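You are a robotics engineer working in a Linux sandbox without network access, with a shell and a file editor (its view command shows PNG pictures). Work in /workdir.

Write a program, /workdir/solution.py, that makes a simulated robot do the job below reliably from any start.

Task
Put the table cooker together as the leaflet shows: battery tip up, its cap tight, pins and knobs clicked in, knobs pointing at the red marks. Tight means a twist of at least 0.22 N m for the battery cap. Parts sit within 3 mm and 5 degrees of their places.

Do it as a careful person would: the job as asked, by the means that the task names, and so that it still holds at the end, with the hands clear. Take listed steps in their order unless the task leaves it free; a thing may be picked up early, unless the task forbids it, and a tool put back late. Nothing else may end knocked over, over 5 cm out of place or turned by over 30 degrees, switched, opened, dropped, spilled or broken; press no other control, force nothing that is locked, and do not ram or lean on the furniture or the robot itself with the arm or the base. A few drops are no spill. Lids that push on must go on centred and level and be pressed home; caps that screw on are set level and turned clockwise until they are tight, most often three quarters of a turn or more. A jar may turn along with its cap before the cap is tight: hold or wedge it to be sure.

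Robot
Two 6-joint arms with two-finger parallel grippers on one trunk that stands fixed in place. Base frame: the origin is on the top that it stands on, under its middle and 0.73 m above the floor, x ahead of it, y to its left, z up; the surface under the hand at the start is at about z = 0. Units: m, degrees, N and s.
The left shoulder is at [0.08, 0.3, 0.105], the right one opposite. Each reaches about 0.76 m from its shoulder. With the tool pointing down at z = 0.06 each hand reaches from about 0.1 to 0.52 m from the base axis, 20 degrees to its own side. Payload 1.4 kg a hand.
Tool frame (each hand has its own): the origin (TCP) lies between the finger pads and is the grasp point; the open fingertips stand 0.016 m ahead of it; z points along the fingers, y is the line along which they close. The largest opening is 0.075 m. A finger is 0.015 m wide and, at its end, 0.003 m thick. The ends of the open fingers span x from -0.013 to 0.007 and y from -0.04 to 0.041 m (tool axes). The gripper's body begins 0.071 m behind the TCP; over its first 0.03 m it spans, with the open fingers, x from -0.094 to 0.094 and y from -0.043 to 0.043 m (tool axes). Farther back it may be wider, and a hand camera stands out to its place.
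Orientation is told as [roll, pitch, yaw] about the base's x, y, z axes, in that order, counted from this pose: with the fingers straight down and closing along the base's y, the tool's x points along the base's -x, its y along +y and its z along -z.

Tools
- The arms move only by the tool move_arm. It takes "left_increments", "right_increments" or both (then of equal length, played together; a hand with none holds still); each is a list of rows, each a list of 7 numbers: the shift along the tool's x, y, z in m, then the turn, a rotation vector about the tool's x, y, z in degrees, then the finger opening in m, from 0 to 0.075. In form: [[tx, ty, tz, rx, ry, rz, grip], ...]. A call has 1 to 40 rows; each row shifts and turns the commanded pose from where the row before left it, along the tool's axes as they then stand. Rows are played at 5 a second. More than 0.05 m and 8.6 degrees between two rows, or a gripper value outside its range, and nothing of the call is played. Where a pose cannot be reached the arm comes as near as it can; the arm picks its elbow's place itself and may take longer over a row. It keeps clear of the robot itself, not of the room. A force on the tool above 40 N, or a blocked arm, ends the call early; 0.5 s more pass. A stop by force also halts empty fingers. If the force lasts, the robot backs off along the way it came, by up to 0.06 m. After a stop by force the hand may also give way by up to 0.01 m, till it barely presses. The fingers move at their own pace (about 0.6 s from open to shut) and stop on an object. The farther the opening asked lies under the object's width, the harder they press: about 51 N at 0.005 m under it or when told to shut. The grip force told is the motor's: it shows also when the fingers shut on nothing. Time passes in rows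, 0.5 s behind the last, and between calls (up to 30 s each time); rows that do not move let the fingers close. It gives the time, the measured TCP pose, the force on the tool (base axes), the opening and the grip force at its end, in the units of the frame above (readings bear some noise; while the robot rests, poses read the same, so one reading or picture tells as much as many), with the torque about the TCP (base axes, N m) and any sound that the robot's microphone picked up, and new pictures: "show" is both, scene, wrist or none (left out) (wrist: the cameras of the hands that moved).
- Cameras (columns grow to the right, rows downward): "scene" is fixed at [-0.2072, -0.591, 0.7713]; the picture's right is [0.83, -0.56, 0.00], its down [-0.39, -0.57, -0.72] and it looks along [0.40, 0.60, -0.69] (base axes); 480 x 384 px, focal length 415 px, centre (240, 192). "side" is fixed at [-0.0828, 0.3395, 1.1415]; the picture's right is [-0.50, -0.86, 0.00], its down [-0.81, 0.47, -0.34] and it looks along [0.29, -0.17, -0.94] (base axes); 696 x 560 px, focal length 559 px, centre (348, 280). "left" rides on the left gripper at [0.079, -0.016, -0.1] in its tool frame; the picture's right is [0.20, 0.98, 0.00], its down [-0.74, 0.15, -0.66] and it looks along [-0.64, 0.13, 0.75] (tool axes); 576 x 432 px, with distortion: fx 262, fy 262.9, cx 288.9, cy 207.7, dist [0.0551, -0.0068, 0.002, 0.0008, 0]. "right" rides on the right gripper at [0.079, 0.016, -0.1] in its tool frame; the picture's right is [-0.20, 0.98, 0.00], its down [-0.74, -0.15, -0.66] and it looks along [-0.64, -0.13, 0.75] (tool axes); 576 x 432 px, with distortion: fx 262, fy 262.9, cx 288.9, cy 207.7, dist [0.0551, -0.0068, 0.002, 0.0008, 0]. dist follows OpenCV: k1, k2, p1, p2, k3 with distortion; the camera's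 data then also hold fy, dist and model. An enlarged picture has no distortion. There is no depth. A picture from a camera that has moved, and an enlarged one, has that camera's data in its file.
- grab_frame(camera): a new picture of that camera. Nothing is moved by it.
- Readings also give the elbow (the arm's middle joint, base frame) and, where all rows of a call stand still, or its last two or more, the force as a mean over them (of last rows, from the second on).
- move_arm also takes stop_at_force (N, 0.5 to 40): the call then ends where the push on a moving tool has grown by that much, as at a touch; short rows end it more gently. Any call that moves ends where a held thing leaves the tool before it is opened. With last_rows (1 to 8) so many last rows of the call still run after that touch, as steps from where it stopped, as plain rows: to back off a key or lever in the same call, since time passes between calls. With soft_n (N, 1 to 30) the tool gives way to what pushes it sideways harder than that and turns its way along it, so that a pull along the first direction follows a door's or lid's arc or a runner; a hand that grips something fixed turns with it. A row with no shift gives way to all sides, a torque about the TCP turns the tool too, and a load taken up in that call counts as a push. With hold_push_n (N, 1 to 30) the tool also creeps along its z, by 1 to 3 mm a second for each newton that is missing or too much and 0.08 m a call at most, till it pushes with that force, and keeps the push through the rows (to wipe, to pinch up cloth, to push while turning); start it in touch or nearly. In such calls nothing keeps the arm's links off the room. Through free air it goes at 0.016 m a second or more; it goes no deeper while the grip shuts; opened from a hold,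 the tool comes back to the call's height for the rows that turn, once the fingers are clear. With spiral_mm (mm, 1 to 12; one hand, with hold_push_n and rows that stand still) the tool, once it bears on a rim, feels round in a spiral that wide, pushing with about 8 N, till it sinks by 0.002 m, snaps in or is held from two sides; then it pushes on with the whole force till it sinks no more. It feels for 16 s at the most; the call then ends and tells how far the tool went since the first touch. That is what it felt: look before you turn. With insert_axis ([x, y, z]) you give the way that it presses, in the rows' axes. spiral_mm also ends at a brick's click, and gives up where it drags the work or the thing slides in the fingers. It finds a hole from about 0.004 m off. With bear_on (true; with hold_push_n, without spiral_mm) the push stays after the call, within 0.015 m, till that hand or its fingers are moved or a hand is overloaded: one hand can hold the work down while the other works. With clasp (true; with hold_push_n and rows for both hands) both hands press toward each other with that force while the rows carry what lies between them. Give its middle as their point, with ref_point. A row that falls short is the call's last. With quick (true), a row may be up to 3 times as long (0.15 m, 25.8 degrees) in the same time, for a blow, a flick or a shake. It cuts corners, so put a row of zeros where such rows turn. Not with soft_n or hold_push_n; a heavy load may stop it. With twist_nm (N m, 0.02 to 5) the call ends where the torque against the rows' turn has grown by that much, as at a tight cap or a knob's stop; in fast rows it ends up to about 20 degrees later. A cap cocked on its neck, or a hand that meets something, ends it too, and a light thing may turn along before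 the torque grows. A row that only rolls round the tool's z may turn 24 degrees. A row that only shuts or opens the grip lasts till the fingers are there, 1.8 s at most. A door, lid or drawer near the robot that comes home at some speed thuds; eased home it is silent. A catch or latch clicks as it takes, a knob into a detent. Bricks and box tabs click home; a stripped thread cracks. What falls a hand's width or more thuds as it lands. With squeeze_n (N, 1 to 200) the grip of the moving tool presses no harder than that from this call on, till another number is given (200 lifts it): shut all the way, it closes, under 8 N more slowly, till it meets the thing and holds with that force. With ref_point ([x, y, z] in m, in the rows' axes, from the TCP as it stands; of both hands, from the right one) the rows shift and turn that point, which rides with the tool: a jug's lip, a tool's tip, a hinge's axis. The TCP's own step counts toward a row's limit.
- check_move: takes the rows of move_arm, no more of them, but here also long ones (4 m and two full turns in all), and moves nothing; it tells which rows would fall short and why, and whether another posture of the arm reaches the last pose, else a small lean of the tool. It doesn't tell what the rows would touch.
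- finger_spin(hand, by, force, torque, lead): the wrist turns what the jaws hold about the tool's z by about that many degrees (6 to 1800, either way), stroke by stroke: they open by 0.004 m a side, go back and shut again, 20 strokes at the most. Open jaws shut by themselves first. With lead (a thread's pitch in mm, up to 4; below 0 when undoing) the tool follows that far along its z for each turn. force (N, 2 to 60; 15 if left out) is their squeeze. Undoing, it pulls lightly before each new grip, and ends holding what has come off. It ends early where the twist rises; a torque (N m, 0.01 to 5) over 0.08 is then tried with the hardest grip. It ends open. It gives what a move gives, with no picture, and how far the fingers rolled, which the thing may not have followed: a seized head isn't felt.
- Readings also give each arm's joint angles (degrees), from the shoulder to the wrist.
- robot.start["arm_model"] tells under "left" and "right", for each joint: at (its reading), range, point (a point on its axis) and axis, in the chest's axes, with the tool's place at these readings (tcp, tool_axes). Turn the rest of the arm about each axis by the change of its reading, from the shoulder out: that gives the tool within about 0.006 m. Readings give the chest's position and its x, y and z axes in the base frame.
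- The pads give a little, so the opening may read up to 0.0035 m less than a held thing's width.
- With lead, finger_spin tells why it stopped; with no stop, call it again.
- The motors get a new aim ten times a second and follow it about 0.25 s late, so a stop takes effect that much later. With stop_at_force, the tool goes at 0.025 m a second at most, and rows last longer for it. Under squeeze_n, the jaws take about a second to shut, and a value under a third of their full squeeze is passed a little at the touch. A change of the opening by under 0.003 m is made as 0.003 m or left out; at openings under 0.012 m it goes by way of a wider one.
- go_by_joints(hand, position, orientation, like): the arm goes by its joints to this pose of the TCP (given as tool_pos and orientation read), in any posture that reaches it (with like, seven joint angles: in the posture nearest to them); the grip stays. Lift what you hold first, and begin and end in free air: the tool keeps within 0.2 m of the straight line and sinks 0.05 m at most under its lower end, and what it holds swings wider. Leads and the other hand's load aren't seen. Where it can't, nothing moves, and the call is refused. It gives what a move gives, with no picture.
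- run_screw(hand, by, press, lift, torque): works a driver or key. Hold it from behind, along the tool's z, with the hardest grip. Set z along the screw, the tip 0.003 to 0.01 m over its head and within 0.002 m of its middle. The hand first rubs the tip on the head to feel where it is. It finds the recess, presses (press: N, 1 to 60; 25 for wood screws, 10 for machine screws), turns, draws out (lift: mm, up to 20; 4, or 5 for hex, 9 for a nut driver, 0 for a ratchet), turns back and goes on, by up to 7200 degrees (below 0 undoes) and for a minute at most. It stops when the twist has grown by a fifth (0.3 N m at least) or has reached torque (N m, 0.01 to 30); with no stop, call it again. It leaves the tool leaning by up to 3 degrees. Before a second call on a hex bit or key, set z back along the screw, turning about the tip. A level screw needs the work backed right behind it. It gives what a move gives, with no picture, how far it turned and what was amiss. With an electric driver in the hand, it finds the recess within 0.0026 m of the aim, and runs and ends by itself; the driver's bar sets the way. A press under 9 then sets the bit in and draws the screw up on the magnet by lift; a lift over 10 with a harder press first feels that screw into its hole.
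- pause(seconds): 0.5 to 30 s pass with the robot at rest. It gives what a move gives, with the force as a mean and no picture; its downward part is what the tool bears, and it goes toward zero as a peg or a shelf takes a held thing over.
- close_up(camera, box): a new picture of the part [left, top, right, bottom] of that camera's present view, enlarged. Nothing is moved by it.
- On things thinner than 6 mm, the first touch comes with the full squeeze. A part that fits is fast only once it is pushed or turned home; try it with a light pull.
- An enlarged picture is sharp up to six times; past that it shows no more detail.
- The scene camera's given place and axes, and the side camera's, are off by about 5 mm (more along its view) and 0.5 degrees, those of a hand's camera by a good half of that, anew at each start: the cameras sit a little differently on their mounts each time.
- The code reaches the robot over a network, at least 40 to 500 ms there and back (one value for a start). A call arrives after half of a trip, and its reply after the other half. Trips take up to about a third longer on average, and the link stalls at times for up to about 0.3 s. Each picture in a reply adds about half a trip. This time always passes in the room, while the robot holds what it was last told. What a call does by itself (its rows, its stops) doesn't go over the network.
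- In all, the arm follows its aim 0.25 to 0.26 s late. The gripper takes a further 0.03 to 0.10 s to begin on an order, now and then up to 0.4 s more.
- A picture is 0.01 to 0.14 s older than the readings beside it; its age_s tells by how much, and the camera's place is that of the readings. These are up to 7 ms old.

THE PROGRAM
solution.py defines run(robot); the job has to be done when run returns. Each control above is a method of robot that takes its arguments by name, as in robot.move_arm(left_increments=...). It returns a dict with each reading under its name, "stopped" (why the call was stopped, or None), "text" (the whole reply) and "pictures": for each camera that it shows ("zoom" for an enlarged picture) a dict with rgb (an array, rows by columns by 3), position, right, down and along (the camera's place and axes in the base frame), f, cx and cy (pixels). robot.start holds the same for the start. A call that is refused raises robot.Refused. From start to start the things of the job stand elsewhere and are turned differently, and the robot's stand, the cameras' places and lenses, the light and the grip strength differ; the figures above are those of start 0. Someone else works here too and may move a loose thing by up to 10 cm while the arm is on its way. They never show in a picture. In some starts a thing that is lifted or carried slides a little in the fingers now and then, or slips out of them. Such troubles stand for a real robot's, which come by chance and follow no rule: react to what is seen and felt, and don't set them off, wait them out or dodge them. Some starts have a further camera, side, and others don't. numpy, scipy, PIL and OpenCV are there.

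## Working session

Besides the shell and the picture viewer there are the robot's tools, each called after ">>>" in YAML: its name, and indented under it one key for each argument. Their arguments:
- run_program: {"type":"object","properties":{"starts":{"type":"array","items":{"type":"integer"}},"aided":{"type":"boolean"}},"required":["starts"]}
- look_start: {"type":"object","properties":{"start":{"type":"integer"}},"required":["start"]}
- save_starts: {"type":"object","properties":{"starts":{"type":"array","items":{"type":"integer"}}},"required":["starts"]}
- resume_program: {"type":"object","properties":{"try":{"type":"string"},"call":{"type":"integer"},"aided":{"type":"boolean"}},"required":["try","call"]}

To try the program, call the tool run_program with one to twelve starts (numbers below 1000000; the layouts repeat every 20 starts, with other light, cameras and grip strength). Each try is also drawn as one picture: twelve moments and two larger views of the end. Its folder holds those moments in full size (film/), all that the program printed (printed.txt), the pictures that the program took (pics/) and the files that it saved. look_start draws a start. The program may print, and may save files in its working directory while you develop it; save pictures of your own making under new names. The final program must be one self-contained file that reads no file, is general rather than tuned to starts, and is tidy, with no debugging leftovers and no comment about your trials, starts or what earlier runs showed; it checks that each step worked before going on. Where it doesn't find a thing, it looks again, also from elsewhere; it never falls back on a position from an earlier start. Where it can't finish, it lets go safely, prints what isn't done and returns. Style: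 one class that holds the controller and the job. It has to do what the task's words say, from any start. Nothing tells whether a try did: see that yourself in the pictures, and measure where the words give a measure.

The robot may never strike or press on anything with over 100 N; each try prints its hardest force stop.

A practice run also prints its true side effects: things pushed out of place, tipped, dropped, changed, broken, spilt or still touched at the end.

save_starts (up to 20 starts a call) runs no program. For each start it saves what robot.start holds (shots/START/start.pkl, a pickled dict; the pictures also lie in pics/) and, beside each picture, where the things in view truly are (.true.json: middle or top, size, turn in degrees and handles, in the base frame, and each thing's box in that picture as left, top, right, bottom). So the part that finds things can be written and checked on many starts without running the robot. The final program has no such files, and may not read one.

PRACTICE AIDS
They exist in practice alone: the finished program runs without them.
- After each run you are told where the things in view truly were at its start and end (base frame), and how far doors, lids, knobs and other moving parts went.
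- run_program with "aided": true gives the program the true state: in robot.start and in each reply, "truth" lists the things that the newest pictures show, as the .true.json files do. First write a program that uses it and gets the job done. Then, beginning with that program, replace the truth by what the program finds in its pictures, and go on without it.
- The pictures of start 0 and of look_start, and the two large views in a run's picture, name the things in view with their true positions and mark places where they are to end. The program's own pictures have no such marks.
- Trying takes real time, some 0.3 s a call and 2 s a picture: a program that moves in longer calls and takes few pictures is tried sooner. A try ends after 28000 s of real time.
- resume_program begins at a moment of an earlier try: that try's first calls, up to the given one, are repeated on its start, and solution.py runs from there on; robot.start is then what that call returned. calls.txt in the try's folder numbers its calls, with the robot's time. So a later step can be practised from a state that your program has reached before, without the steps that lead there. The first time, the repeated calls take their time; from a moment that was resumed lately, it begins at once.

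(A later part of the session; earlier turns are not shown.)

```bash
cd /workdir/dev; cat src/3_shapes.py src/4_vision.py
```

```text
# ---------------------------------------------------------------- the things

TOP = 56
COPPER_SOCKET, WHITE_SOCKET = (-26, 26), (-26, -26)
NECK, TIMER, GAS = (66.1, -137), (-4, -137), (-62, -137)


def cooker_shape():
    """Origin on the table under the burner, x toward the gas inlet."""
    solids = [block(slab((-100, 100), (-177, 93), (8, TOP), 14, 1.5), 'light'),
              turned(tube(0, 46, TOP, TOP + 5, 1.55), 'light'),
              turned(tube(0, 6.9, TOP + 5, TOP + 30.8, 1.2), 'brass'),
              turned(tube(17.1, 19.45, TOP, TOP + 9.2, .45), 'dark', NECK)]
    for at, colour in ((COPPER_SOCKET, 'copper'), (WHITE_SOCKET, 'light')):
        solids.append(turned(tube(3.05, 6.95, TOP + 5, TOP + 15, .8, .85), colour, at))
    for x, y in (TIMER, GAS):
        solids += [turned(tube(0, 11, TOP, TOP + 4, 1), 'light', (x, y)),
                   turned(tube(0, 3.9, TOP + 4, TOP + 21.9, .8), 'brass', (x, y)),
                   patch([(x + 23.1, y), (x + 29.1, y - 4.8), (x + 29.1, y + 4.8)], TOP, 'red')]
    return solids


def guard_shape():
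    solids = [turned(tube(66.4, 70.5, 0, 22), 'dark')]
    for T in turn(2, np.arange(4) * np.pi / 2):
        slot = apply(T, box((53.6, 64.2), (-3.3, 3.3), (0, 0)))
        solids += [block(apply(T, box((50, 66.9), (-7.5, 7.5), (0, 22))), 'dark'),
                   patch(slot[:, :2], 22, 'dark')]
    return solids


def rest_shape():
    """Origin under the tenon, x along the arm."""
    corners = plate([(-7.7, 15.2), (10.7, 15.2), (10.5, 42.5), (30.2, 48.9), (30.2, 56), (-4.4, 56),
                     (-9.4, 51)], 3, .8)
    leg, arm = [block(np.vstack(corners[i]), 'dark') for i in ([0, 1, 2, 5, 6], [2, 3, 4, 5])]
    return joined(leg, arm) + [block(box((-5, 5), (-3, 3), (0, 15.3)), 'dark')]


def knob_shape(colour):
    """x along the white stripe."""
    return [turned(tube(0, 15, 0, 11, .85), colour), turned(tube(0, 14.25, 11, 12.85, .5, 0, .5), colour),
            block(box((-13.9, 13.9), (-4.2, 4.2), (10.85, 25), 1.35), colour),
            patch(list(product((2.7, 12.8), (-1.33, 1.33))), 25, 'light')]


def pin_shape(colour, tip, length):
    return [turned([(0, 0), (2.2, 0), (3, .8), (3, 9), (0, 9)], None),
            turned(tube(0, 5.5, 9, 29, .8, 0, .8), colour), turned(tube(0, tip, 29, length), None)]


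SHAPES = {
    'cooker': cooker_shape(),
    'rack': [block(slab((-154.7, 79.2), (-47.3, 16.5), (0, 18.7), 5.5, .85), 'brown')],
    'drip pan': [turned([(47.15, 0), (73.1, 0), (73.1, 9.6), (79.5, 18), (78.2, 18), (72.4, 9.6),
                         (72.4, 1.3), (47.15, 1.3)], 'light')],
    'copper pin': pin_shape('copper', 2.5, 37),
    'white pin': pin_shape('light', .9, 35),
    'burner head': [turned([(7.45, 0), (27, 0), (28, 1), (28, 15), (27, 16), (20, 16), (20, 19.3),
                            (19.3, 20), (17.7, 20), (17, 19.3), (17, 16), (8.45, 16), (7.45, 15)], 'light')],
    'flame ring': [turned(tube(20.2, 28.6, 0, 12, .8, .8, .8), 'brass')],
    'crown': [turned(tube(7.45, 13, 0, 22, .8, .8, .8), 'brass')],
    'ring cover': [turned(tube(15.5, 29.5, 6, 12, 1.6, 1), 'dark'), turned(tube(17, 19.5, 0, 6), 'dark')],
    'crown cover': [turned(tube(0, 14.5, 7, 14, 1.5), 'dark'), turned(tube(0, 6.75, 0, 7), 'dark')],
    'wind guard': guard_shape(),
    'pot rest': rest_shape(),
    'battery': [turned(tube(0, 16.5, 0, 42), 'blue'), turned(tube(0, 16.5, 42, 59, .5), 'brass'),
                turned(tube(0, 4.5, 59, 61), None)],
    'cap': [turned(tube(0, 22.5, 0, 17.6, .9), 'dark')],
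    'collar': [turned(tube(11.55, 22, 0, 8, 1.8), 'light', smooth=(2, 3))],
    'black knob': knob_shape('dark'),
    'red knob': knob_shape('red'),
}
RACK_SLOTS = shift((np.arange(4) - 1.5) * 38 * MM, 0, 4 * MM) @ turn(2, -np.pi / 2)

# A finger's section at three heights: z, back x, front x, inner face (back, front), thickness.
FINGER = np.array([(16, -7, 5.6, 0, 0, 2.54), (-10.85, -28.3, 6, .4, -.3, 7.1),
                   (-55.5, -72.2, 5.7, 3.9, 2.5, 25.9)])
PALM = block(box((-95, 8), (-45, 45), (-100, -62)))


def finger_shapes(opening):
    """The two fingers in the tool frame."""
    levels = np.array([[(front, b, z), (front, thick, z), (back, a, z), (back, thick * (1 if z > 0 else .8), z)]
                       for z, back, front, a, b, thick in FINGER]) + Y * opening / 2 / MM
    solids = [block(np.vstack(levels[k:k + 2]) * [1, sign, 1], creases=False) for sign in (1, -1) for k in (0, 1)]
    for s in solids:
        heights = s.edges[:, :2, 2]
        keep_edges(s, (np.ptp(heights, axis=1) > MM) | (heights[:, 0] > 0))
    return solids


def beads(start, end, radius):
    """A row of balls (x, y, z, radius), given in mm."""
    count = int(norm(np.subtract(end, start)) / max(.8 * radius, 3)) + 2
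    return np.c_[np.linspace(start, end, count), np.full(count, radius)] * MM


def finger_balls():
    rows = []
    for z in (14.8, 12, 9, 5.5, 2, -2, -7, -13, -20, -28, -37, -47, -57):
        _, back, front, _, inner, outer = [np.interp(-z, -FINGER[:, 0], column) for column in FINGER.T]
        r = (outer - inner) / 2
        rows.append(beads((back + r, inner + r, z), (front - r, inner + r, z), r))
    return np.vstack(rows)


FINGER_BALLS = finger_balls()
LINK_BALLS = [beads((0, 0, -70), (15, 0, 5), 48),
              beads((70, 0, 0), (264, 0, 0), 44),
              np.vstack([beads((0, 0, 0), (40, 0, 50), 42), beads((70, 0, 42), (252, 0, 0), 38)]),
              np.vstack([beads((0, 0, 50), (0, 0, 0), 38), beads((40, 0, 0), (78, 0, 0), 38)]),
              np.vstack([beads((-44, 0, -170), (-44, 0, -115), 36), beads((-10, 0, -150), (75, 0, -125), 16),
                         beads((86, -14, -108), (86, 14, -108), 22)]
                        + [beads((-80, y, -82), (-8, y, -82), 23) for y in (-27, 0, 27)])]


def hand_balls(opening):
    finger = FINGER_BALLS + [0, opening / 2, 0, 0]
    return np.vstack([finger, finger * [1, -1, 1, 1], LINK_BALLS[-1]])


def skin(solids, step=5 * MM):
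    """Balls of no size along the edges of a shape."""
    points = np.vstack([outline(solids, eye, step)[0] for eye in (Z + .01 * X, .01 * X - Z)])
    points = points[np.unique((points / step).round(), axis=0, return_index=True)[1]]
    return np.c_[points, np.zeros(len(points))]


SKINS = {kind: skin(solids) for kind, solids in SHAPES.items()}


def place_balls(T, balls):
    centres = apply(T, balls[:, :3])
    return np.concatenate([centres, np.broadcast_to(balls[:, 3:], centres.shape[:-1] + (1,))], -1)


# ---------------------------------------------------------------- pictures

def told_pose(picture):
    u, _, v = np.linalg.svd(np.c_[picture['right'], picture['down'], picture['along']])
    return pose(u @ v, picture['position'])


def make_view(picture, T, wood=None):
    """A picture with its lens and the camera's pose T."""
    tones = np.log(picture['rgb'].astype(np.float32) + 20)
    return Record(rgb=picture['rgb'], tones=tones, T=T, size=np.array(tones.shape[1::-1]),
                  f=np.array([picture['f'], picture.get('fy') or picture['f']]),
                  centre=np.array([picture['cx'], picture['cy']]), dist=picture.get('dist'),
                  blurred={}, wood=wood, labels=None)


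def project(view, points):
    """Pixels of points in the camera's frame."""
    depth = np.maximum(points[..., 2], .4 * norm(points[..., :2], axis=-1) + 1e-6)
    x, y = points[..., 0] / depth, points[..., 1] / depth
    if view.dist is not None:
        k1, k2, p1, p2, k3 = view.dist
        r = x * x + y * y
        gain = 1 + np.minimum(r, 3) * (k1 + np.minimum(r, 3) * (k2 + np.minimum(r, 3) * k3))
        x, y = x * gain + 2 * p1 * x * y + p2 * (r + 2 * x * x), y * gain + p1 * (r + 2 * y * y) + 2 * p2 * x * y
    return view.centre + view.f * np.stack([x, y], -1)


def unproject(view, pixels):
    """Rays through pixels, in the camera's frame."""
    rays = np.ones(np.shape(pixels)[:-1] + (3,))
    rays[..., :2] = (pixels - view.centre) / view.f
    for _ in range(6):
        rays[..., :2] += .9 * (pixels - project(view, rays)) / view.f
    return rays


def inside(view, pixels, border=0):
    return ((pixels > border) & (pixels < view.size - border)).all(-1)


def sample(image, pixels):
    grid = np.atleast_3d(pixels).reshape(-1, pixels.shape[-2], 2).astype(np.float32) - .5
    values = cv2.remap(image, grid[..., 0], grid[..., 1], cv2.INTER_LINEAR, borderMode=cv2.BORDER_REPLICATE)
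    return values.reshape(pixels.shape[:-1] + image.shape[2:])


def on_level(view, pixels, z):
    """Where the rays through pixels meet the level z."""
    rays = unproject(view, pixels) @ view.T[:3, :3].T
    return view.T[:3, 3] + rays * (z - view.T[2, 3]) / np.minimum(rays[..., 2:], -1e-3)


def smoothed(view, sigma):
    if sigma not in view.blurred:
        view.blurred[sigma] = cv2.GaussianBlur(view.tones, (0, 0), sigma)
    return view.blurred[sigma]


def model_edges(view, solids, T, scenery, spacing, border=4):
    """Pixels, normals, edge numbers and pose derivatives of the edges that show of solids at T."""
    eye, to_camera = apply(inv(T), view.T[:3, 3]), inv(view.T) @ T
    step = spacing * max(box_distance(*bounds(solids), eye), .08) / view.f[0]
    P, tangents, numbers = outline(solids, eye, step)
    keep = inside(view, project(view, apply(to_camera, P)), border)
    keep[keep] = in_sight([(solids, T), *scenery], apply(T, P[keep]), view.T[:3, 3])
    P, tangents, seen = P[keep], tangents[keep], apply(to_camera, P[keep])
    pixels = project(view, seen)
    G = np.stack([project(view, seen + 1e-5 * axis) - pixels for axis in to_camera[:3, :3].T], -1) / 1e-5
    normals = np.einsum('nij,nj->ni', G, tangents)[:, ::-1] * [-1, 1]
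    normals /= norm(normals, axis=1)[:, None] + 1e-9
    g = np.einsum('ni,nij->nj', normals, G)
    return Record(pixels=pixels, normals=normals, numbers=numbers[keep], J=np.c_[g, np.cross(P, g)], points=P)


def picture_edges(view, edges, width):
    """Offsets and strengths of the four likeliest picture edges along each model normal."""
    steps = np.arange(-int(3 * width) - 5, int(3 * width) + 6)
    lines = edges.pixels[:, None] + steps[:, None] * edges.normals[:, None]
    aside = edges.normals[:, None, ::-1] * [1, -1]
    tones = sum(sample(smoothed(view, .7 if width < 3 else 1.2), lines + a * aside) for a in (-1.5, 0, 1.5))
    slope = norm(tones[:, 2:] - tones[:, :-2], axis=2) / 6
    a, b, c = slope[:, :-2], slope[:, 1:-1], slope[:, 2:]
    peak = (b > a) & (b >= c)
    offsets = steps[2:-2] + np.where(peak, .5 * (a - c) / np.minimum(a - 2 * b + c, -1e-9), 0)
    strengths = peak * b * b / (b * b + .025 ** 2)
    best = np.argsort(-strengths * np.exp(-.12 * (offsets / width) ** 2), 1)[:, :4]
    return np.take_along_axis(offsets, best, 1), np.take_along_axis(strengths, best, 1)


def rival_edges(edges, spacing):
    """Offsets along each normal of other model edges that run alongside."""
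    near = cKDTree(edges.pixels).query(edges.pixels, min(16, len(edges.pixels)))[1]
    D, n = edges.pixels[near] - edges.pixels[:, None], edges.normals[:, None]
    alongside = ((edges.numbers[near] != edges.numbers[:, None]) & (abs((edges.normals[near] * n).sum(2)) > .9)
                 & (abs(D[..., 0] * n[..., 1] - D[..., 1] * n[..., 0]) < .6 * spacing))
    offsets = np.where(alongside, (D * n).sum(2), 1e3)
    return np.take_along_axis(offsets, np.argsort(abs(offsets), 1)[:, :3], 1)


def fit(view, solids, T, prior, doubt, scenery=(), widths=(8, 5, 3, 2, 1.3, 1), spacing=6):
    """Move solids from T onto the picture's edges, given a prior pose and its covariance."""
    weight = inv(doubt)
    for width in widths:
        edges = model_edges(view, solids, T, scenery, spacing)
        if len(edges.pixels) < 12:
            return Record(T=T, score=0, doubt=doubt)
        offsets, strengths = picture_edges(view, edges, width)
        rivals, J, step, pull = rival_edges(edges, spacing), edges.J, np.zeros(6), weight @ offset(prior, T)
        for _ in range(8):
            misses = offsets - (J @ step)[:, None]
            own = np.exp(-.5 * (misses / width) ** 2)
            others = np.exp(-.5 * ((misses[..., None] - rivals[:, None]) / width) ** 2).sum(2)
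            votes = strengths * own / (own + others + .3)
            total = votes.sum(1) + 1e-12
            weighted = J.T * np.minimum(total, .8) / (2 * width * width)
            step = np.linalg.solve(weighted @ J + weight, weighted @ ((votes * offsets).sum(1) / total) - pull)
        T = nudge(T, step)
    return Record(T=T, score=(strengths * own).max(1).mean(), doubt=inv(weighted @ J + weight))


def slide(view, solids, T, reach, scenery=(), cell=3, count=1):
    """The best (score, pose) pairs among sideways shifts of up to reach pixels."""
    edges = model_edges(view, solids, T, scenery, 2 * cell, -reach // 2)
    if len(edges.pixels) < 12:
        return []
    small = cv2.resize(smoothed(view, .6 * cell), None, fx=1 / cell, fy=1 / cell, interpolation=cv2.INTER_AREA)
    gx, gy = cv2.Sobel(small, -1, 1, 0) / 8, cv2.Sobel(small, -1, 0, 1) / 8
    xx, yy, xy = (gx * gx).sum(2), (gy * gy).sum(2), (gx * gy).sum(2)
    r = int(reach / cell) + 1
    fields = [np.pad(g / (xx + yy + .02 ** 2), 2 * r + 2) for g in (xx - yy, 2 * xy, .3 * (xx + yy))]
    scores = np.zeros((2 * r + 1, 2 * r + 1), np.float32)
    for (u, v), (a, b) in zip((edges.pixels / cell).astype(int) + r + 2, edges.normals):
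        window = np.s_[v:v + 2 * r + 1, u:u + 2 * r + 1]
        scores += fields[0][window] * (a * a - b * b) + fields[1][window] * (2 * a * b) + fields[2][window]
    peaks = np.argwhere(scores == cv2.dilate(scores, np.ones((5, 5))))
    middle, found = edges.pixels.mean(0), []
    for v, u in sorted(peaks, key=lambda i: -scores[tuple(i)])[:count]:
        rays = unproject(view, np.array([middle, middle + cell * np.array([u - r, v - r])]))
        moved = view.T @ swing(*rays) @ inv(view.T) @ T
        found.append((scores[v, u] / len(edges.pixels), moved))
    return found
```

```bash
cd /workdir/dev; cat src/5_colour.py src/6_class.py
```

```text
COLOURS = ('wood', 'light', 'dark', 'brass', 'copper', 'red', 'blue', 'brown')


def shades(view):
    """Brightness, redness and blueness of each pixel."""
    tones = np.log(cv2.GaussianBlur(view.rgb.astype(np.float32), (0, 0), 1) + 4)
    return np.stack([tones.mean(2), tones[..., 0] - tones[..., 1], tones[..., 2] - tones[..., 1]], -1)


def wood_shade(views):
    """The shade of the table top as one camera shows it."""
    S = np.vstack([shades(view)[::4, ::4].reshape(-1, 3) for view in views])
    return np.median(S[(S[:, 0] > 3.8) & (abs(S[:, 1] - .3) < .18) & (abs(S[:, 2] + .5) < .28)], 0)


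def colours(view):
    """For each pixel its index in COLOURS, judged against the table top."""
    if view.labels is None:
        bright, red, blue = np.moveaxis(shades(view) - view.wood, -1, 0)
        warm = red + .55 * blue
        wood = ((abs(blue) < .12) & (abs(warm) < .06) & (bright > -.8)).astype(np.float32)
        window = (int(.35 * view.f[0]) | 1,) * 2
        bright = bright - cv2.blur(bright * wood, window) / (cv2.blur(wood, window) + .003)
        view.labels = np.select(
            [(warm > .3) & (blue > -.6 * warm + .2), (warm > .15) & (red > .22), (blue < -.3) & (warm < -.1),
             blue > .6, (bright < -.35) & (blue > .14), blue > .16, warm > .055],
            [5, 4, 3, 6, 2, 1, 7]).astype(np.uint8)
    return view.labels


def colour_at(view, pixels):
    u, v = np.moveaxis(np.clip(pixels, 0, view.size - 1).astype(int), -1, 0)
    return colours(view)[v, u]


def corners(solids, T):
    return apply(T, list(product(*zip(*bounds(solids)))))


def likeness(view, solids, T, scenery=()):
    """How well the picture's colours match solids at T, from 0 to 1."""
    frame = project(view, apply(inv(view.T), corners(solids, T)))
    low, high = np.maximum(frame.min(0) - 3, 0), np.minimum(frame.max(0) + 3, view.size)
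    if (high - low).min() < 4:
        return 0
    pixels = np.stack(np.meshgrid(*np.linspace(low, high, 44).T), -1).reshape(-1, 2)
    eye, ends = view.T[:3, 3], apply(view.T, 2 * unproject(view, pixels))
    hits = [cast(S, apply(inv(U), eye), (ends - eye) @ U[:3, :3]) for S, U in [(solids, T), *scenery]]
    depths, which = np.array([t for t, _ in hits]), hits[0][1]
    wanted = np.array([COLOURS.index(s.colour) if s.colour else -1 for s in solids] + [-1])[which]
    own, bare = (wanted >= 0) & (depths.argmin(0) == 0), depths.min(0) == 1
    if own.sum() < 20:
        return 0
    found = colour_at(view, pixels)
    spill = (found[bare] == np.bincount(wanted[own]).argmax()).sum()
    return (found == wanted)[own].sum() / (own.sum() + spill)


def grid(xs, ys, step, z=0):
    x, y = np.meshgrid(np.arange(*xs, step), np.arange(*ys, step), indexing='ij')
    return np.stack([x, y, np.full_like(x, z)], -1)


def spot_large(view, solids, count=4):
    """Likely poses of a big flat-topped thing, from its top's outline and colour."""
    step, top = 4 * MM, solids[0]
    pixels = project(view, apply(inv(view.T), cells := grid((-.1, .75), (-.3, .85), step, top.high[2])))
    shown = inside(view, pixels, 2).astype(np.float32)
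    tones = cv2.GaussianBlur(sample(smoothed(view, .7), pixels), (0, 0), 1.2)
    gx, gy = cv2.Sobel(tones, -1, 0, 1) / 8, cv2.Sobel(tones, -1, 1, 0) / 8
    xx, yy, xy = (gx * gx).sum(2), (gy * gy).sum(2), (gx * gy).sum(2)
    fields = [shown * g / (xx + yy + .02 ** 2) for g in (xx - yy, 2 * xy)]
    fields.append(shown * (colour_at(view, pixels) == COLOURS.index(top.colour)))
    middle = (top.low + top.high) / 2 * [1, 1, 0]
    points, tangents, _ = outline(solids, middle + 9 * Z + MM * X, step / 2)
    fill = grid(*np.c_[top.low, top.high][:2], step).reshape(-1, 3)
    r, found = int(norm(top.high - middle) / step) + 3, []
    for R in turn(2, np.arange(-180, 180, 4) * DEG):
        a, b = apply(R, tangents)[:, :2].T
        scores = 0
        for field, where, value in zip(fields, (points, points, fill), (b * b - a * a, -2 * a * b, .5)):
            kernel = np.zeros((2 * r + 1,) * 2, np.float32)
            np.add.at(kernel, tuple((apply(R, where - middle)[:, :2] / step + r + .5).astype(int).T),
                      value / len(where))
            scores = scores + cv2.filter2D(field, -1, kernel, borderType=cv2.BORDER_CONSTANT)
        best = np.unravel_index(scores.argmax(), scores.shape)
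        found.append((scores[best], shift(*cells[best][:2]) @ R @ pose(p=-middle)))
    chosen = []
    for _, T in sorted(found, key=lambda f: -f[0]):
        if all(norm(offset(U, T) * [30, 30, 30, 0, 0, 4]) > 1 for U in chosen):
            chosen.append(T)
    return chosen[:count]


def ball_gap(balls, others):
    """Distance of each ball from the nearest of the others."""
    gap = box_distance((others[:, :3] - others[:, 3:]).min(0), (others[:, :3] + others[:, 3:]).max(0), balls[:, :3])
    near = gap < .08
    gap[near] = (norm(balls[near, None, :3] - others[:, :3], axis=2) - others[:, 3]).min(1)
    return gap - balls[:, 3]


def clear_of_balls(balls, points, eye):
    """Which points no ball hides from the eye."""
    rays, centres = points - eye, balls[:, :3] - eye
    length, along = (rays * rays).sum(1)[:, None], rays @ centres.T
    t = np.clip(along / length, 0, 1)
    return ((centres * centres).sum(1) - 2 * t * along + t * t * length > balls[:, 3] ** 2).all(1)


# ---------------------------------------------------------------- the room

CELLS = grid((-.14, .86), (-.6, .92), 5 * MM)
POLE = np.vstack([beads((0, 0, 10), (0, 0, 60), 58), beads((-25, 0, 100), (-160, 0, 640), 34)])
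BASE_PLATES = [block(box((22, 98), (y - 103, y + 103), (0, 8)), 'dark') for y in (300, -300)]
PARK = np.radians([15, -30, 95, 80, 0, 0])
JOINT_WEIGHT = np.array([1, 1, 1, .6, .5, .4])


def leaflet_shape(foot, ys):
    """A leaflet and its stand, from the x of its foot and the y of its sides."""
    return block([(foot / MM + x, y / MM, z) for y in ys for x, z in ((0, 0), (149, 257), (160, 257), (170, 0))])


def wall_shapes(front, left):
    return [block(box((front / MM, 2e3), (-2e3, 2e3), (0, 2e3))), block(box((-2e3, 2e3), (left / MM, 2e3), (0, 2e3)))]


def read_joints(reply, side):
    R = Rotation.from_euler('xyz', reply[side + '_orientation'], degrees=True).as_matrix()
    return inverse(side, pose(R, reply[side + '_tool_pos']) @ DOWN)[0]


def interpolate(side, start, end, stride, angle):
    """Postures from start to end, so close that hand and wrist move by stride and turn by angle."""
    *_, wrist, tool = links(side, np.linspace(start, end, 9))
    steps = offset(tool[:-1], tool[1:])
    count = 8 * max(norm(steps[:, :3], axis=1).max() / stride, norm(steps[:, 3:], axis=1).max() / angle,
                    norm(np.diff(wrist[:, :3, 3], axis=0), axis=1).max() / stride)
    return np.linspace(start, end, int(count) + 2)


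class CookerJob:
    """The controller of both arms and the job that it does."""

    def __init__(self, robot):
        self.robot, self.reply = robot, robot.start
        self.random = np.random.default_rng(1)
        self.arms = [self.new_arm(side) for side in SHOULDER]
        self.left, self.right = self.arms
        self.cooker = Record(name='cooker', kind='cooker', T=None)
        self.rack = Record(name='rack', kind='rack', T=None)
        self.parts = []
        self.wide_views = []
        self.room = wall_shapes(.6, .54) + [leaflet_shape(.4, (-2, 2))]
        self.screens, self.clutter, self.headroom = [], None, .115

    def new_arm(self, side):
        reading, picture = read_joints(self.reply, side), self.reply['pictures'][side]
        mount = inv(forward(side, reading)) @ told_pose(picture)
        return Record(side=side, reading=reading, aim=reading, zero=np.zeros(6), sag=np.zeros(6), grip=OPEN,
                      told_mount=mount, mount=mount, lens=make_view(picture, mount), wood=None,
                      park=PARK * [1 if side == 'left' else -1, 1, 1, 1, 1, 1],
                      part=None, hold=None, cooker_sights=[], finger_sights=[])

    # ------------------------------------------------------------ readings and pictures

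    def call(self, control, **arguments):
        reply = getattr(self.robot, control)(**arguments)
        if 'left_tool_pos' in reply:
            self.reply = reply
            for arm in self.arms:
                arm.reading = read_joints(reply, arm.side)
        return reply

    def joints(self, arm):
        return arm.reading + arm.zero

    def tool(self, arm):
        return forward(arm.side, self.joints(arm))

    def opening(self, arm):
        return self.reply[arm.side + '_opening']

    def other(self, arm):
        return self.right if arm is self.left else self.left

    def picture(self, arm, points=None):
        """A view from the hand's camera, enlarged round the points if there are any."""
        if points is None:
            picture = self.call('grab_frame', camera=arm.side)['pictures'][arm.side]
        else:
            size = arm.lens.size
            pixels = np.clip(project(arm.lens, apply(inv(self.tool(arm) @ arm.mount), points)), 0, size)
            half = size * np.clip((np.ptp(pixels, axis=0) / size).max() / 2, 1 / 12, .5)
            middle = np.clip((pixels.min(0) + pixels.max(0)) / 2, half, size - half)
            frame = np.r_[middle - half, middle + half].round().astype(int).tolist()
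            picture = self.call('close_up', camera=arm.side, box=frame)['pictures']['zoom']
        arm.reading = inverse(arm.side, told_pose(picture) @ inv(arm.told_mount))[0]
        view = make_view(picture, self.tool(arm) @ arm.mount, arm.wood)
        view.arm, view.reading = arm, arm.reading
        return view

    # ------------------------------------------------------------ what is in the way

    def things(self, skip=()):
        """All that is known to stand on the table or to sit on the cooker."""
        left_out = [*skip, *(arm.part for arm in self.arms)]
        return [thing for thing in (self.cooker, self.rack, *self.parts)
                if thing.T is not None and not any(thing is other for other in left_out)]

    def scenery(self, arm, skip=()):
        """Solids and poses of the things, the hand and what it holds."""
        tool = self.tool(arm)
        found = [(SHAPES[thing.kind], thing.T) for thing in self.things(skip)]
        found.append((finger_shapes(self.opening(arm)) + [PALM], tool))
        if arm.part and not any(arm.part is thing for thing in skip):
            found.append((SHAPES[arm.part.kind], tool @ arm.hold))
        return found

    def arm_balls(self, arm, q=None):
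        frames = links(arm.side, self.joints(arm) if q is None else q)
        return np.concatenate([place_balls(T, balls) for T, balls in zip(frames, LINK_BALLS)], -2)

    def robot_balls(self, arm):
        """The pole and the other arm."""
        other = self.other(arm)
        fingers = place_balls(self.tool(other), np.array([[-.015, 0, -.02, .06]]))
        return np.vstack([POLE, self.arm_balls(other), fingers])

    def clearance(self, arm, q, opening, load=None, skip=()):
        """For each posture, the least gap to anything and the least height over the table."""
        frames = links(arm.side, q)
        hand = hand_balls(opening) if load is None else np.vstack([hand_balls(opening), load])
        groups = [place_balls(T, balls) for T, balls in zip(frames, LINK_BALLS[:-1] + [hand])]
        balls = np.concatenate(groups[1:], 1)
        flat = balls.reshape(-1, 4)
        points, radii = flat[:, :3], flat[:, 3]
        gap = distance(self.room + BASE_PLATES, points)
        low = np.flatnonzero(points[:, 2] - radii < .16)
        if len(low):
            near = points[low]
            reach = near.min(0) - .07, near.max(0) + .07
            for thing in self.things(skip):
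                span = corners(SHAPES[thing.kind], thing.T)
                if (span.max(0) > reach[0]).all() and (span.min(0) < reach[1]).all():
                    gap[low] = np.minimum(gap[low], distance(SHAPES[thing.kind], apply(inv(thing.T), near)))
            if self.clutter is not None:
                gap[low] = np.minimum(gap[low], self.clutter_distance(near))
        gap = np.minimum(gap - radii, ball_gap(flat, self.robot_balls(arm))).reshape(len(q), -1).min(1)
        outer = np.concatenate([groups[4][:, :2 * len(FINGER_BALLS):5], groups[4][:, 2 * len(FINGER_BALLS):]], 1)
        inner = np.concatenate([groups[0], groups[1], groups[2][:, :-2]], 1)
        own = norm(outer[:, :, None, :3] - inner[:, None, :, :3], axis=3) - outer[..., 3:] - inner[:, None, :, 3]
        return np.minimum(gap, own.min((1, 2)) + .012), (balls[..., 2] - balls[..., 3])[:, len(LINK_BALLS[1]):].min(1)

    def clutter_distance(self, points):
        """Distance from the things on the table that are no part of the job."""
        index = np.clip(((points - CELLS[0, 0])[:, :2] / (5 * MM)).round().astype(int), 0,
                        np.array(self.clutter.shape) - 1)
        return np.hypot(self.clutter[tuple(index.T)], np.maximum(points[:, 2] - .07, 0))

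    def load(self, arm):
        return place_balls(arm.hold, SKINS[arm.part.kind]) if arm.part else None

    # ------------------------------------------------------------ moving

    def play(self, arm, aims, **options):
        """Command a row of joint postures; tells whether they all ran."""
        aims = np.clip(aims, JOINT_MIN + .5 * DEG, JOINT_MAX - .5 * DEG)
        poses = forward(arm.side, np.vstack([arm.aim, aims]))
        steps = offset(poses[:-1], poses[1:])
        rows = np.c_[steps[:, :3], steps[:, 3:] / DEG, np.full(len(steps), arm.grip)]
        for first in range(0, len(rows), 40):
            reply = self.call('move_arm', **{arm.side + '_increments': rows[first:first + 40].tolist()}, **options)
            if reply['stopped']:
                arm.aim = arm.reading
                return False
        arm.aim = aims[-1]
        return True

    def move(self, arm, aims, **options):
        if not self.play(arm, aims, **options):
            raise RuntimeError(f'the {arm.side} arm was stopped: {self.reply["stopped"]}')

    def glide(self, arm, postures, rest=2):
        """Follow straight joint paths through true postures, slowing at each."""
        aims = [arm.aim]
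        for q in postures:
            end = q - arm.zero + arm.sag
            count = int(1.3 * len(interpolate(arm.side, aims[-1], end, .04, 7.5 * DEG))) + 1
            pace = np.minimum(np.minimum(np.arange(count) + 1, count - np.arange(count)), max(count / 5, 1))
            aims += list(aims[-1] + (end - aims[-1]) * (np.cumsum(pace) / pace.sum())[:, None])
        self.move(arm, aims[1:] + aims[-1:] * rest)

    def route(self, arm, goal):
        """Postures on a free way to the goal: the shortest through a lazily checked road map."""
        start, opening, load = self.joints(arm), max(self.opening(arm), arm.grip), self.load(arm)
        ends = np.array([start, goal])
        end_gaps, end_heights = self.clearance(arm, ends, opening, load)
        end_points = forward(arm.side, ends)[:, :3, 3]

        def free(q):
            gap, height = self.clearance(arm, q, opening, load)
            away = norm((forward(arm.side, q)[:, None, :3, 3] - end_points)[..., :2], axis=2)
            return ((gap > np.minimum((end_gaps - 2 * MM - .2 * abs(end_gaps) + .2 * away).min(1), .018))
                    & (height > np.minimum((end_heights - 2 * MM + .6 * away).min(1), self.headroom)))

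        nodes, checked = ends, {}
        for scatter in (0, .2, .35, .6, .9, .9):
            if scatter:
                mix = self.random.choice([0, 1, .3, .5, .7], (70, 1))
                fresh = start + mix * (goal - start) + scatter * self.random.normal(size=(70, 6))
                fresh[:, 1:4] += (PARK - fresh)[:, 1:4] * self.random.uniform(0, scatter, (70, 1))
                fresh = np.clip(fresh, JOINT_MIN + 3 * DEG, JOINT_MAX - 3 * DEG)
                nodes = np.vstack([nodes, fresh[self.well_posed(arm, fresh) & free(fresh)]])
            lengths = norm((nodes[:, None] - nodes) * JOINT_WEIGHT, axis=2) + .15
            for _ in range(120):
                for edge in [edge for edge, ok in checked.items() if not ok]:
                    lengths[edge] = lengths[edge[::-1]] = 0
                before, path = dijkstra(lengths, indices=1, return_predecessors=True)[1], [0]
                if before[0] < 0:
                    break
                while path[-1] != 1:
                    path.append(before[path[-1]])
                for edge in zip(path, path[1:]):
                    if edge not in checked:
                        q = interpolate(arm.side, *nodes[list(edge)], .012, 6 * DEG)
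                        checked[edge] = self.well_posed(arm, q).all() and free(q[::4]).all() and free(q).all()
                    if not checked[edge]:
                        break
                else:
                    return nodes[path[1:]]
        raise RuntimeError(f'no free way for the {arm.side} arm')

    def well_posed(self, arm, q):
        """Which postures the arm will really take when it is told their tool poses."""
        again, room = inverse(arm.side, forward(arm.side, q))
        return (room > -4 * DEG) & (abs(again - q).max(-1) < 1e-4)

    def travel(self, arm, goal, rest=2):
        """Go to a posture, with the other arm out of the way."""
        self.park(self.other(arm))
        self.glide(arm, self.route(arm, goal), rest)

    def park(self, arm):
        if abs(self.joints(arm) - arm.park).max() > 6 * DEG:
            self.glide(arm, self.route(arm, arm.park), 0)

    def postures(self, arm, tools):
        """True joint angles for tool poses, and the room left at the joint limits."""
        q, room = inverse(arm.side, tools)
        return q, np.minimum(room + 3 * DEG, np.minimum(q - arm.zero - JOINT_MIN, JOINT_MAX - q + arm.zero).min(-1))
```

```bash
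cd /workdir/dev; cat src/7_survey.py debug.py build.py ed.py ovs.py cal4.py
```

```text
    # ------------------------------------------------------------ viewpoints

    def viewpoints(self, arm, targets, near, far, steep=40, count=60):
        """Free postures from which the camera sees one of the targets clear of the hand."""
        uniform, tries = self.random.uniform, 6000
        target = targets[self.random.integers(len(targets), size=tries)]
        rise = np.arcsin(uniform(np.sin(steep * DEG), 1, tries))
        eye = (pose(p=target) @ turn(2, uniform(-np.pi, np.pi, tries)) @ turn(1, np.pi / 2 + rise)
               @ shift(z=-uniform(near, far, tries)) @ turn(2, uniform(-np.pi, np.pi, tries))
               @ turn(0, uniform(-24, -8, tries) * DEG) @ turn(1, uniform(-15, 15, tries) * DEG))
        q, room = self.postures(arm, eye @ inv(arm.mount))
        good = np.flatnonzero(room > 4 * DEG)[:3 * count]
        if len(good):
            gap, height = self.clearance(arm, q[good], arm.grip, self.load(arm))
            good = good[(gap > .02) & (height > self.headroom)][:count]
        return q[good], eye[good]

    def visible(self, arm, q, points, skip=()):
        """Which points the hand's camera shows in a posture."""
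        tool = forward(arm.side, q)
        eye = tool @ arm.mount
        shown = inside(arm.lens, project(arm.lens, apply(inv(eye), points)), 4)
        scenery = [(SHAPES[thing.kind], thing.T) for thing in self.things(skip)]
        scenery += [(finger_shapes(arm.grip) + [PALM], tool), (self.screens, np.eye(4))]
        shown[shown] = in_sight(scenery, points[shown], eye[:3, 3])
        balls = np.vstack([self.robot_balls(arm), self.arm_balls(arm, q)[:-len(LINK_BALLS[-1])]])
        shown[shown] = clear_of_balls(balls, points[shown], eye[:3, 3])
        return shown

    # ------------------------------------------------------------ calibration

    def find_large(self, view, thing, slack):
        """Search a whole picture for the cooker or the rack; slack is the camera's doubt in degrees."""
        solids, best = SHAPES[thing.kind], Record(score=0)
        for T in spot_large(view, solids):
            doubt = spread(8, (slack, slack, 5)) + spread(2, slack, inv(T) @ view.T)
            found = fit(view, solids, T, T, doubt, widths=(7, 5, 3, 2, 1.2), spacing=4)
            found.score *= np.sqrt(likeness(view, solids, found.T))
            best = max(best, found, key=lambda f: f.score)
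        return best

    def glimpse_cooker(self):
        """A first idea of the cooker's place, from the fixed cameras."""
        found = []
        for camera in ('scene', 'side'):
            if camera in self.robot.start['pictures']:
                picture = self.call('grab_frame', camera=camera)['pictures'][camera]
                view = make_view(picture, told_pose(picture))
                view.wood = wood_shade([view])
                found.append(self.find_large(view, self.cooker, .6))
        best = max(found, key=lambda f: f.score)
        self.cooker.T = upright(best.T) if best.score > .3 else None

    def calibrate(self, arm):
        """Look at the cooker and the fingers from varied postures, to learn the arm's true geometry."""
        solids, visited = SHAPES['cooker'], [self.joints(arm)]
        marks = grid((-.08, .09), (-.16, .08), .04, TOP * MM + MM).reshape(-1, 3)
        for _ in range(14):
            if len(arm.cooker_sights) == 6:
                return
            known = self.cooker.T is not None
            targets = apply(self.cooker.T, marks) if known else grid((.2, .5), (0, .4), .05).reshape(-1, 3)
            q, _ = self.viewpoints(arm, targets[[len(targets) // 2]], .2, .3 if arm is self.left else .5, 35)
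            novelty = norm(q[:, None] - visited, axis=2).min(1)
            shown = np.array([self.visible(arm, p, targets).mean() for p in q])
            visited.append(q[np.argmax(np.minimum(novelty, 1.6) * np.minimum(shown, .85) ** 2)])
            self.travel(arm, visited[-1], 5)
            wide = self.wide_view(arm)
            self.sight_fingers(arm, wide)
            found = self.sight_cooker(arm, wide)
            if found:
                arm.cooker_sights.append((wide.reading, inv(wide.T) @ found.T, found.doubt))
                self.solve_calibration(found.T)
        if len(arm.cooker_sights) < 4:
            raise RuntimeError(f'the {arm.side} camera cannot make out the cooker')

    def wide_view(self, arm):
        view = self.picture(arm)
        self.wide_views.append(view)
        arm.wood = view.wood = wood_shade([v for v in self.wide_views if v.arm is arm][:6])
        return view

    def sight_fingers(self, arm, view):
        """Measure where the camera sits on the hand from the outline of the open fingers."""
        solids, T = finger_shapes(OPEN), self.tool(arm)
        for _, start in slide(view, solids, T, 12, cell=2):
            found = fit(view, solids, start, T, spread(3, .3, arm.mount), widths=(4, 3, 2, 1.5, 1, 1), spacing=4)
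            if found.score > .55:
                arm.finger_sights.append((inv(view.T) @ found.T, found.doubt))

    def sight_cooker(self, arm, view):
        """The cooker's pose as a camera that is not yet calibrated sees it."""
        solids, hand = SHAPES['cooker'], self.scenery(arm)[-1:]
        best = Record(score=0)
        if self.cooker.T is not None:
            doubt = spread(10, 2) + spread(5, 4, inv(self.cooker.T) @ view.T)
            for _, T in slide(view, solids, self.cooker.T, 42, hand, count=2):
                found = fit(view, solids, T, self.cooker.T, doubt, hand, (10, 7, 5, 3, 2, 1.2), 4)
                best = max(best, found, key=lambda f: f.score)
        if best.score < .6:
            best = self.find_large(view, self.cooker, 3)
            if best.score < .3:
                return None
        close = self.picture(arm, corners(solids, best.T))
        found = fit(close, solids, best.T, best.T, spread(10, 3), hand, (4, 3, 2, 1.3, 1, 1))
        found.T = view.T @ inv(close.T) @ found.T
        view.reading = close.reading
        return found if found.score > .55 else None

    def solve_calibration(self, seen):
        """Fit the joints' zeros, the cameras' mounts and the cooker's place to all sights so far."""
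        guess = upright(seen)
        scale = np.r_[.1, .1, .2, np.tile([2 * DEG] * 6 + [3 * MM] * 3 + [.3 * DEG] * 3, 2)]

        def unpack(x):
            x = x * scale
            return guess @ shift(*x[:2]) @ turn(2, x[2]), [
                (own[:6], nudge(arm.told_mount, own[6:])) for arm, own in zip(self.arms, x[3:].reshape(2, 12))]

        def stacked(sights, slack):
            *values, T, doubt = map(np.array, zip(*sights))
            doubt = doubt + [spread(*slack, inv(U)) for U in T]
            return *values, T, inv(np.linalg.cholesky(doubt))

        cooker_sights = [a.cooker_sights and stacked(a.cooker_sights, (.5, .15)) for a in self.arms]
        finger_sights = [a.finger_sights and stacked(a.finger_sights, (.1, .02)) for a in self.arms]

        def misfit(x):
            cooker, arms = unpack(x)
            residuals = [x]
            for arm, (zero, mount), of_cooker, of_fingers in zip(self.arms, arms, cooker_sights, finger_sights):
                if of_cooker:
                    readings, T, whiten = of_cooker
                    error = offset(T, inv(forward(arm.side, readings + zero) @ mount) @ cooker)
                    residuals.append((whiten @ error[..., None]).ravel())
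                if of_fingers:
                    T, whiten = of_fingers
                    residuals.append((whiten @ offset(T, inv(mount))[..., None]).ravel())
            return np.concatenate(residuals)

        solution = least_squares(misfit, np.zeros(27), loss='soft_l1', f_scale=2)
        self.cooker.T, arms = unpack(solution.x)
        for arm, (zero, mount) in zip(self.arms, arms):
            arm.zero, arm.mount = zero, mount
        return solution.fun[27:]

    def prepare(self):
        """Draw both hands in and up, then calibrate both arms."""
        for arm in self.arms:
            self.glide(arm, [np.r_[arm.reading[0], PARK[1:]], arm.park], 0)
        self.glimpse_cooker()
        for arm in self.arms:
            self.calibrate(arm)

"""development wrapper: logs, overlays, checkpoints"""
import sys,os,time,pickle,traceback,functools,subprocess
os.environ.setdefault('OMP_NUM_THREADS','1');os.environ.setdefault('OPENBLAS_NUM_THREADS','1')
import job
from job import *
cv2.setNumThreads(1)
np.set_printoptions(precision=2,suppress=True,linewidth=220)
PAL=np.array([(200,160,110),(255,255,255),(0,0,0),(255,255,0),(255,120,0),(255,0,0),(0,0,255),(130,70,60)],np.uint8)
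UN=np.array([1e3]*3+[1/DEG]*3)
def gam(a,g=.65): return (255*(a/255.)**g).astype(np.uint8)
def draw(view,solids,T,scenery=(),im=None,col=(0,255,0),px=8):
    if im is None: im=gam(view.rgb)
    for u,v in model_edges(view,solids,T,scenery,px).pixels-.5: cv2.circle(im,(int(u*16),int(v*16)),9,col,-1,cv2.LINE_AA,4)
    return im
def P(T): return f'[{T[0,3]*1e3:.1f} {T[1,3]*1e3:.1f} {T[2,3]*1e3:.1f} yaw {yaw_of(T)/DEG:.1f} tilt {np.arccos(np.clip(T[2,2],-1,1))/DEG:.1f}]'
def short(x):
    if isinstance(x,Record):
        if hasattr(x,'side'): return x.side
        if hasattr(x,'name'): return x.name+(P(x.T) if x.T is not None else '')
        if hasattr(x,'rgb'): return f'view{getattr(x,"n","")}'
        if hasattr(x,'score'): return f'fit({x.score:.2f} {P(x.T) if hasattr(x,"T") else ""})'
        return 'rec('+','.join(f'{k}={short(v)}' for k,v in vars(x).items())+')'
    if isinstance(x,np.ndarray): return P(x) if x.shape==(4,4) else str(x) if x.size<13 else f'arr{x.shape}'
    if isinstance(x,(list,tuple)): return '('+','.join(map(short,x))+')' if len(x)<7 else f'list{len(x)}'
    if isinstance(x,float): return f'{x:.4g}'
    return str(x)
def slim(v):
    for k in('tones','labels'): setattr(v,k,None)
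    v.blurred={};return v
def fatten(v): v.tones=np.log(v.rgb.astype(np.float32)+20);return v
class Debug(CookerJob):
    TRACE=()
    def __init__(s,robot,state=None):
        s.n=0;s.f=open('log.txt','a');s.depth=0;s.t0=time.time();s.shown=None;os.makedirs('ov',exist_ok=True)
        if state is None: super().__init__(robot)
        else:
            s.__dict__.update(state);s.robot=robot
            for v in s.wide_views: fatten(v)
        if not hasattr(job,'fit0'): job.fit0=job.fit
        def fit(view,solids,T,prior,doubt,scenery=(),*a,**k):
            f=job.fit0(view,solids,T,prior,doubt,scenery,*a,**k);name=next((k for k,v in SHAPES.items() if v is solids),'other')
            if s.FITS: s.log(f'fit {name} v{getattr(view,"n","")} {f.score:.2f} {P(f.T)} d={offset(prior,f.T)*UN}')
            if hasattr(view,'n'):
                if s.shown is None or s.shown[0] is not view: s.flush();s.shown=(view,{})
                key=(name,tuple((f.T[:3,3]*30).round()))
                if key not in s.shown[1] or s.shown[1][key][0]<f.score: s.shown[1][key]=(f.score,solids,f.T,scenery)
            return f
        job.fit=fit
        for name in s.TRACE: setattr(s,name,s.traced(name,getattr(s,name)))
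    FITS=True
    def flush(s):
        if s.shown:
            v,F=s.shown;im=gam(v.rgb)
            for (sc,S,T,sce),col in zip(sorted(F.values(),key=lambda f:-f[0]),[(0,255,0),(255,0,255),(0,255,255)]): draw(v,S,T,sce,im,col)
            cv2.putText(im,str(v.n),(4,16),0,.55,(255,0,0),2);cv2.imwrite(f'ov/{v.n:04d}.jpg',im[:,:,::-1],[1,92]);s.shown=None
    def traced(s,name,f):
        def g(*a,**k):
            s.log(f'> {name} '+' '.join(map(short,a))+' '+' '.join(f'{x}={short(y)}' for x,y in k.items()));s.depth+=1;t=time.process_time()
            try: r=f(*a,**k)
            except Exception as e: s.depth-=1;s.log(f'! {name}: {e!r}');raise
            s.depth-=1;t=time.process_time()-t
            if r is not None or t>3: s.log(f'< {name} {short(r)} cpu {t:.1f}')
            return r
        return g
    def log(s,*a): print(f'{s.n:4d} '+' '*s.depth+' '.join(map(str,a)),file=s.f,flush=True)
    def call(s,control,**k):
        r=super().call(control,**k);s.n+=1
        t=r.get('text','')
        if r.get('stopped'): s.log('STOPPED',r['stopped'])
        if control in('finger_spin',) or 'sound' in t.lower() or 'heard' in t.lower(): s.log('TEXT',{a:b for a,b in r.items() if not a.startswith(('left_','right_','chest','pictures','text','truth'))})
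        return r
    def picture(s,arm,points=None):
        v=super().picture(arm,points);v.n=s.n;s.flush();s.shown=(v,{});return v
    def checkpoint(s,name):
        keep=[(v,v.tones,v.labels,v.blurred) for v in s.wide_views]
        for v in s.wide_views: slim(v)
        st={k:v for k,v in s.__dict__.items() if k not in('robot','f','shown','depth','t0') and not callable(v)};st['reply']={k:v for k,v in s.reply.items() if k!='pictures'}
        pickle.dump(st,open(f'ck_{name}.pkl','wb'));s.log('CHECKPOINT',name,f'real {time.time()-s.t0:.0f} cpu {time.process_time():.0f} clock {s.reply["clock"]}')
        for v,a,b,c in keep: v.tones,v.labels,v.blurred=a,b,c
def load(path,cls=Debug,robot=None): return cls(robot,pickle.load(open(path,'rb')))
import glob
open('/workdir/dev/job.py','w').write(''.join(open(f).read() for f in sorted(glob.glob('/workdir/dev/src/*.py'))))
def sub(name,old,new,count=1):
    import glob
    f=glob.glob(f'/workdir/dev/src/{name}*.py')[0];s=open(f).read();assert s.count(old)>=1,(name,old);assert count!=1 or s.count(old)==1,('many',old)
    open(f,'w').write(s.replace(old,new))
def between(name,start,end,new):
    import glob
    f=glob.glob(f'/workdir/dev/src/{name}*.py')[0];s=open(f).read();a=s.index(start);b=s.index(end,a+1) if end else len(s)
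    open(f,'w').write(s[:a]+new+s[b:])
import sys,glob,cv2;sys.path.insert(0,'/workdir/dev')
from show import sheet
d=glob.glob(f'/workdir/runs/{sys.argv[1]}')[0];a,b=int(sys.argv[2]),int(sys.argv[3]);w=int(sys.argv[4]) if len(sys.argv)>4 else 384
F=[f for f in sorted(glob.glob(d+'/ov/*.jpg')) if a<=int(f[-8:-4])<=b]
sheet([cv2.imread(f)[:,:,::-1] for f in F],'/tmp/a.png',min(len(F),1750//w),(w,w*3//4))
import sys,os;sys.path.insert(0,'/workdir/dev');os.chdir('/tmp')
from debug import *
A=pickle.load(open('/tmp/A.pkl','rb'))
def chain(side,q,g):
    q0,q1,q2,q3,q4,q5=q.T;N=lambda k:nudge(np.eye(4),g[k])
    return pose(p=SHOULDER[side])@N(0)@turn(2,q0)@shift(.02)@N(1)@turn(1,q1-np.pi/2)@shift(UPPER_ARM)@N(2)@turn(1,q2-ELBOW_BEND)@shift(FOREARM)@N(3)@turn(1,q3+ELBOW_BEND-np.pi/2)@shift(z=-WRIST_LINK)@N(4)@turn(0,-q4)@N(5)@turn(2,-q5)@DOWN@pose(p=-WRIST_IN_TOOL)@N(6)
names=[f'g{k}{c}' for k in range(7) for c in('x','y','z','rx','ry','rz')]+[f'c{k}' for k in range(6)]+[f'b{k}' for k in range(6)]+[f's{k}' for k in range(6)]+['f']+[f'o{k}' for k in range(6)]+['wx','wy','wr']
SD=np.r_[np.tile([.002]*3+[.5*DEG]*3,7),np.array([.1,.1,.2,.5,1,1])*DEG,[.3*DEG]*6,[.01]*6,.005,[2*DEG]*6,.03,.03,.03]
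MIR=np.r_[np.tile([1,-1,1,-1,1,-1],7),np.ones(28)]
def E(a,x):
    q=a.q+x[61:67];q=q+x[42:48]*a.tau+x[48:54]*np.tanh(a.tau/.05)+x[54:60]*a.q;T=a.T.copy();T[:,:3,3]*=1+x[60]
    return (offset(chain(a.side,q,x[:42].reshape(7,6))@nudge(a.M,a.m),a.W@shift(*x[67:69])@turn(2,x[69])@inv(T))/([.0005]*3+[.15*DEG]*3)).ravel()
L=[]
for a in A:
    x=np.zeros(70);x[61:67]=a.zero;e=E(a,x);J=np.array([(E(a,x+1e-4*SD*np.eye(70)[k])-e)/1e-4 for k in range(70)]).T;L.append((e-J@(x/SD),J))
def ev(own,shared):
    n=len(L[0][0]);cols=[]
    for i,(e,J) in enumerate(L):
        for k in list(range(61,70))+own: c=np.zeros((len(L),n));c[i]=J[:,k];cols.append(c.ravel())
    for k,m in shared: cols.append(np.concatenate([J[:,k]*(MIR[k] if m and a.side=='right' else 1) for a,(e,J) in zip(A,L)]))
    B=np.array(cols).T;e=np.concatenate([e for e,J in L]);H=B.T@B+np.eye(B.shape[1]);x=-np.linalg.solve(H,B.T@e);r=e+B@x
    return .5*(r@r+x@x+np.linalg.slogdet(H)[1]),np.sqrt((r*r).mean()),x
own,sh=[],[];print(ev(own,sh)[:2])
for it in range(9):
    C=[(ev(own+[k],sh)[0],'own',k,0) for k in range(61) if k not in own]+[(ev(own,sh+[(k,m)])[0],'shared',k,m) for k in range(61) for m in((0,1) if MIR[k]<0 else (0,)) if (k,m) not in sh]
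    C.sort();print([(round(c[0]),c[1],names[c[2]],c[3]) for c in C[:4]]);c=C[0]
    own.append(c[2]) if c[1]=='own' else sh.append(c[2:])
    e,r,x=ev(own,sh);print('   rms',round(r,2),[(names[k],m,round(v*SD[k]*(1e3 if SD[k]<.0021 and k<42 else 1/DEG),2)) for (k,m),v in zip(sh,x[len(x)-len(sh):])])
```

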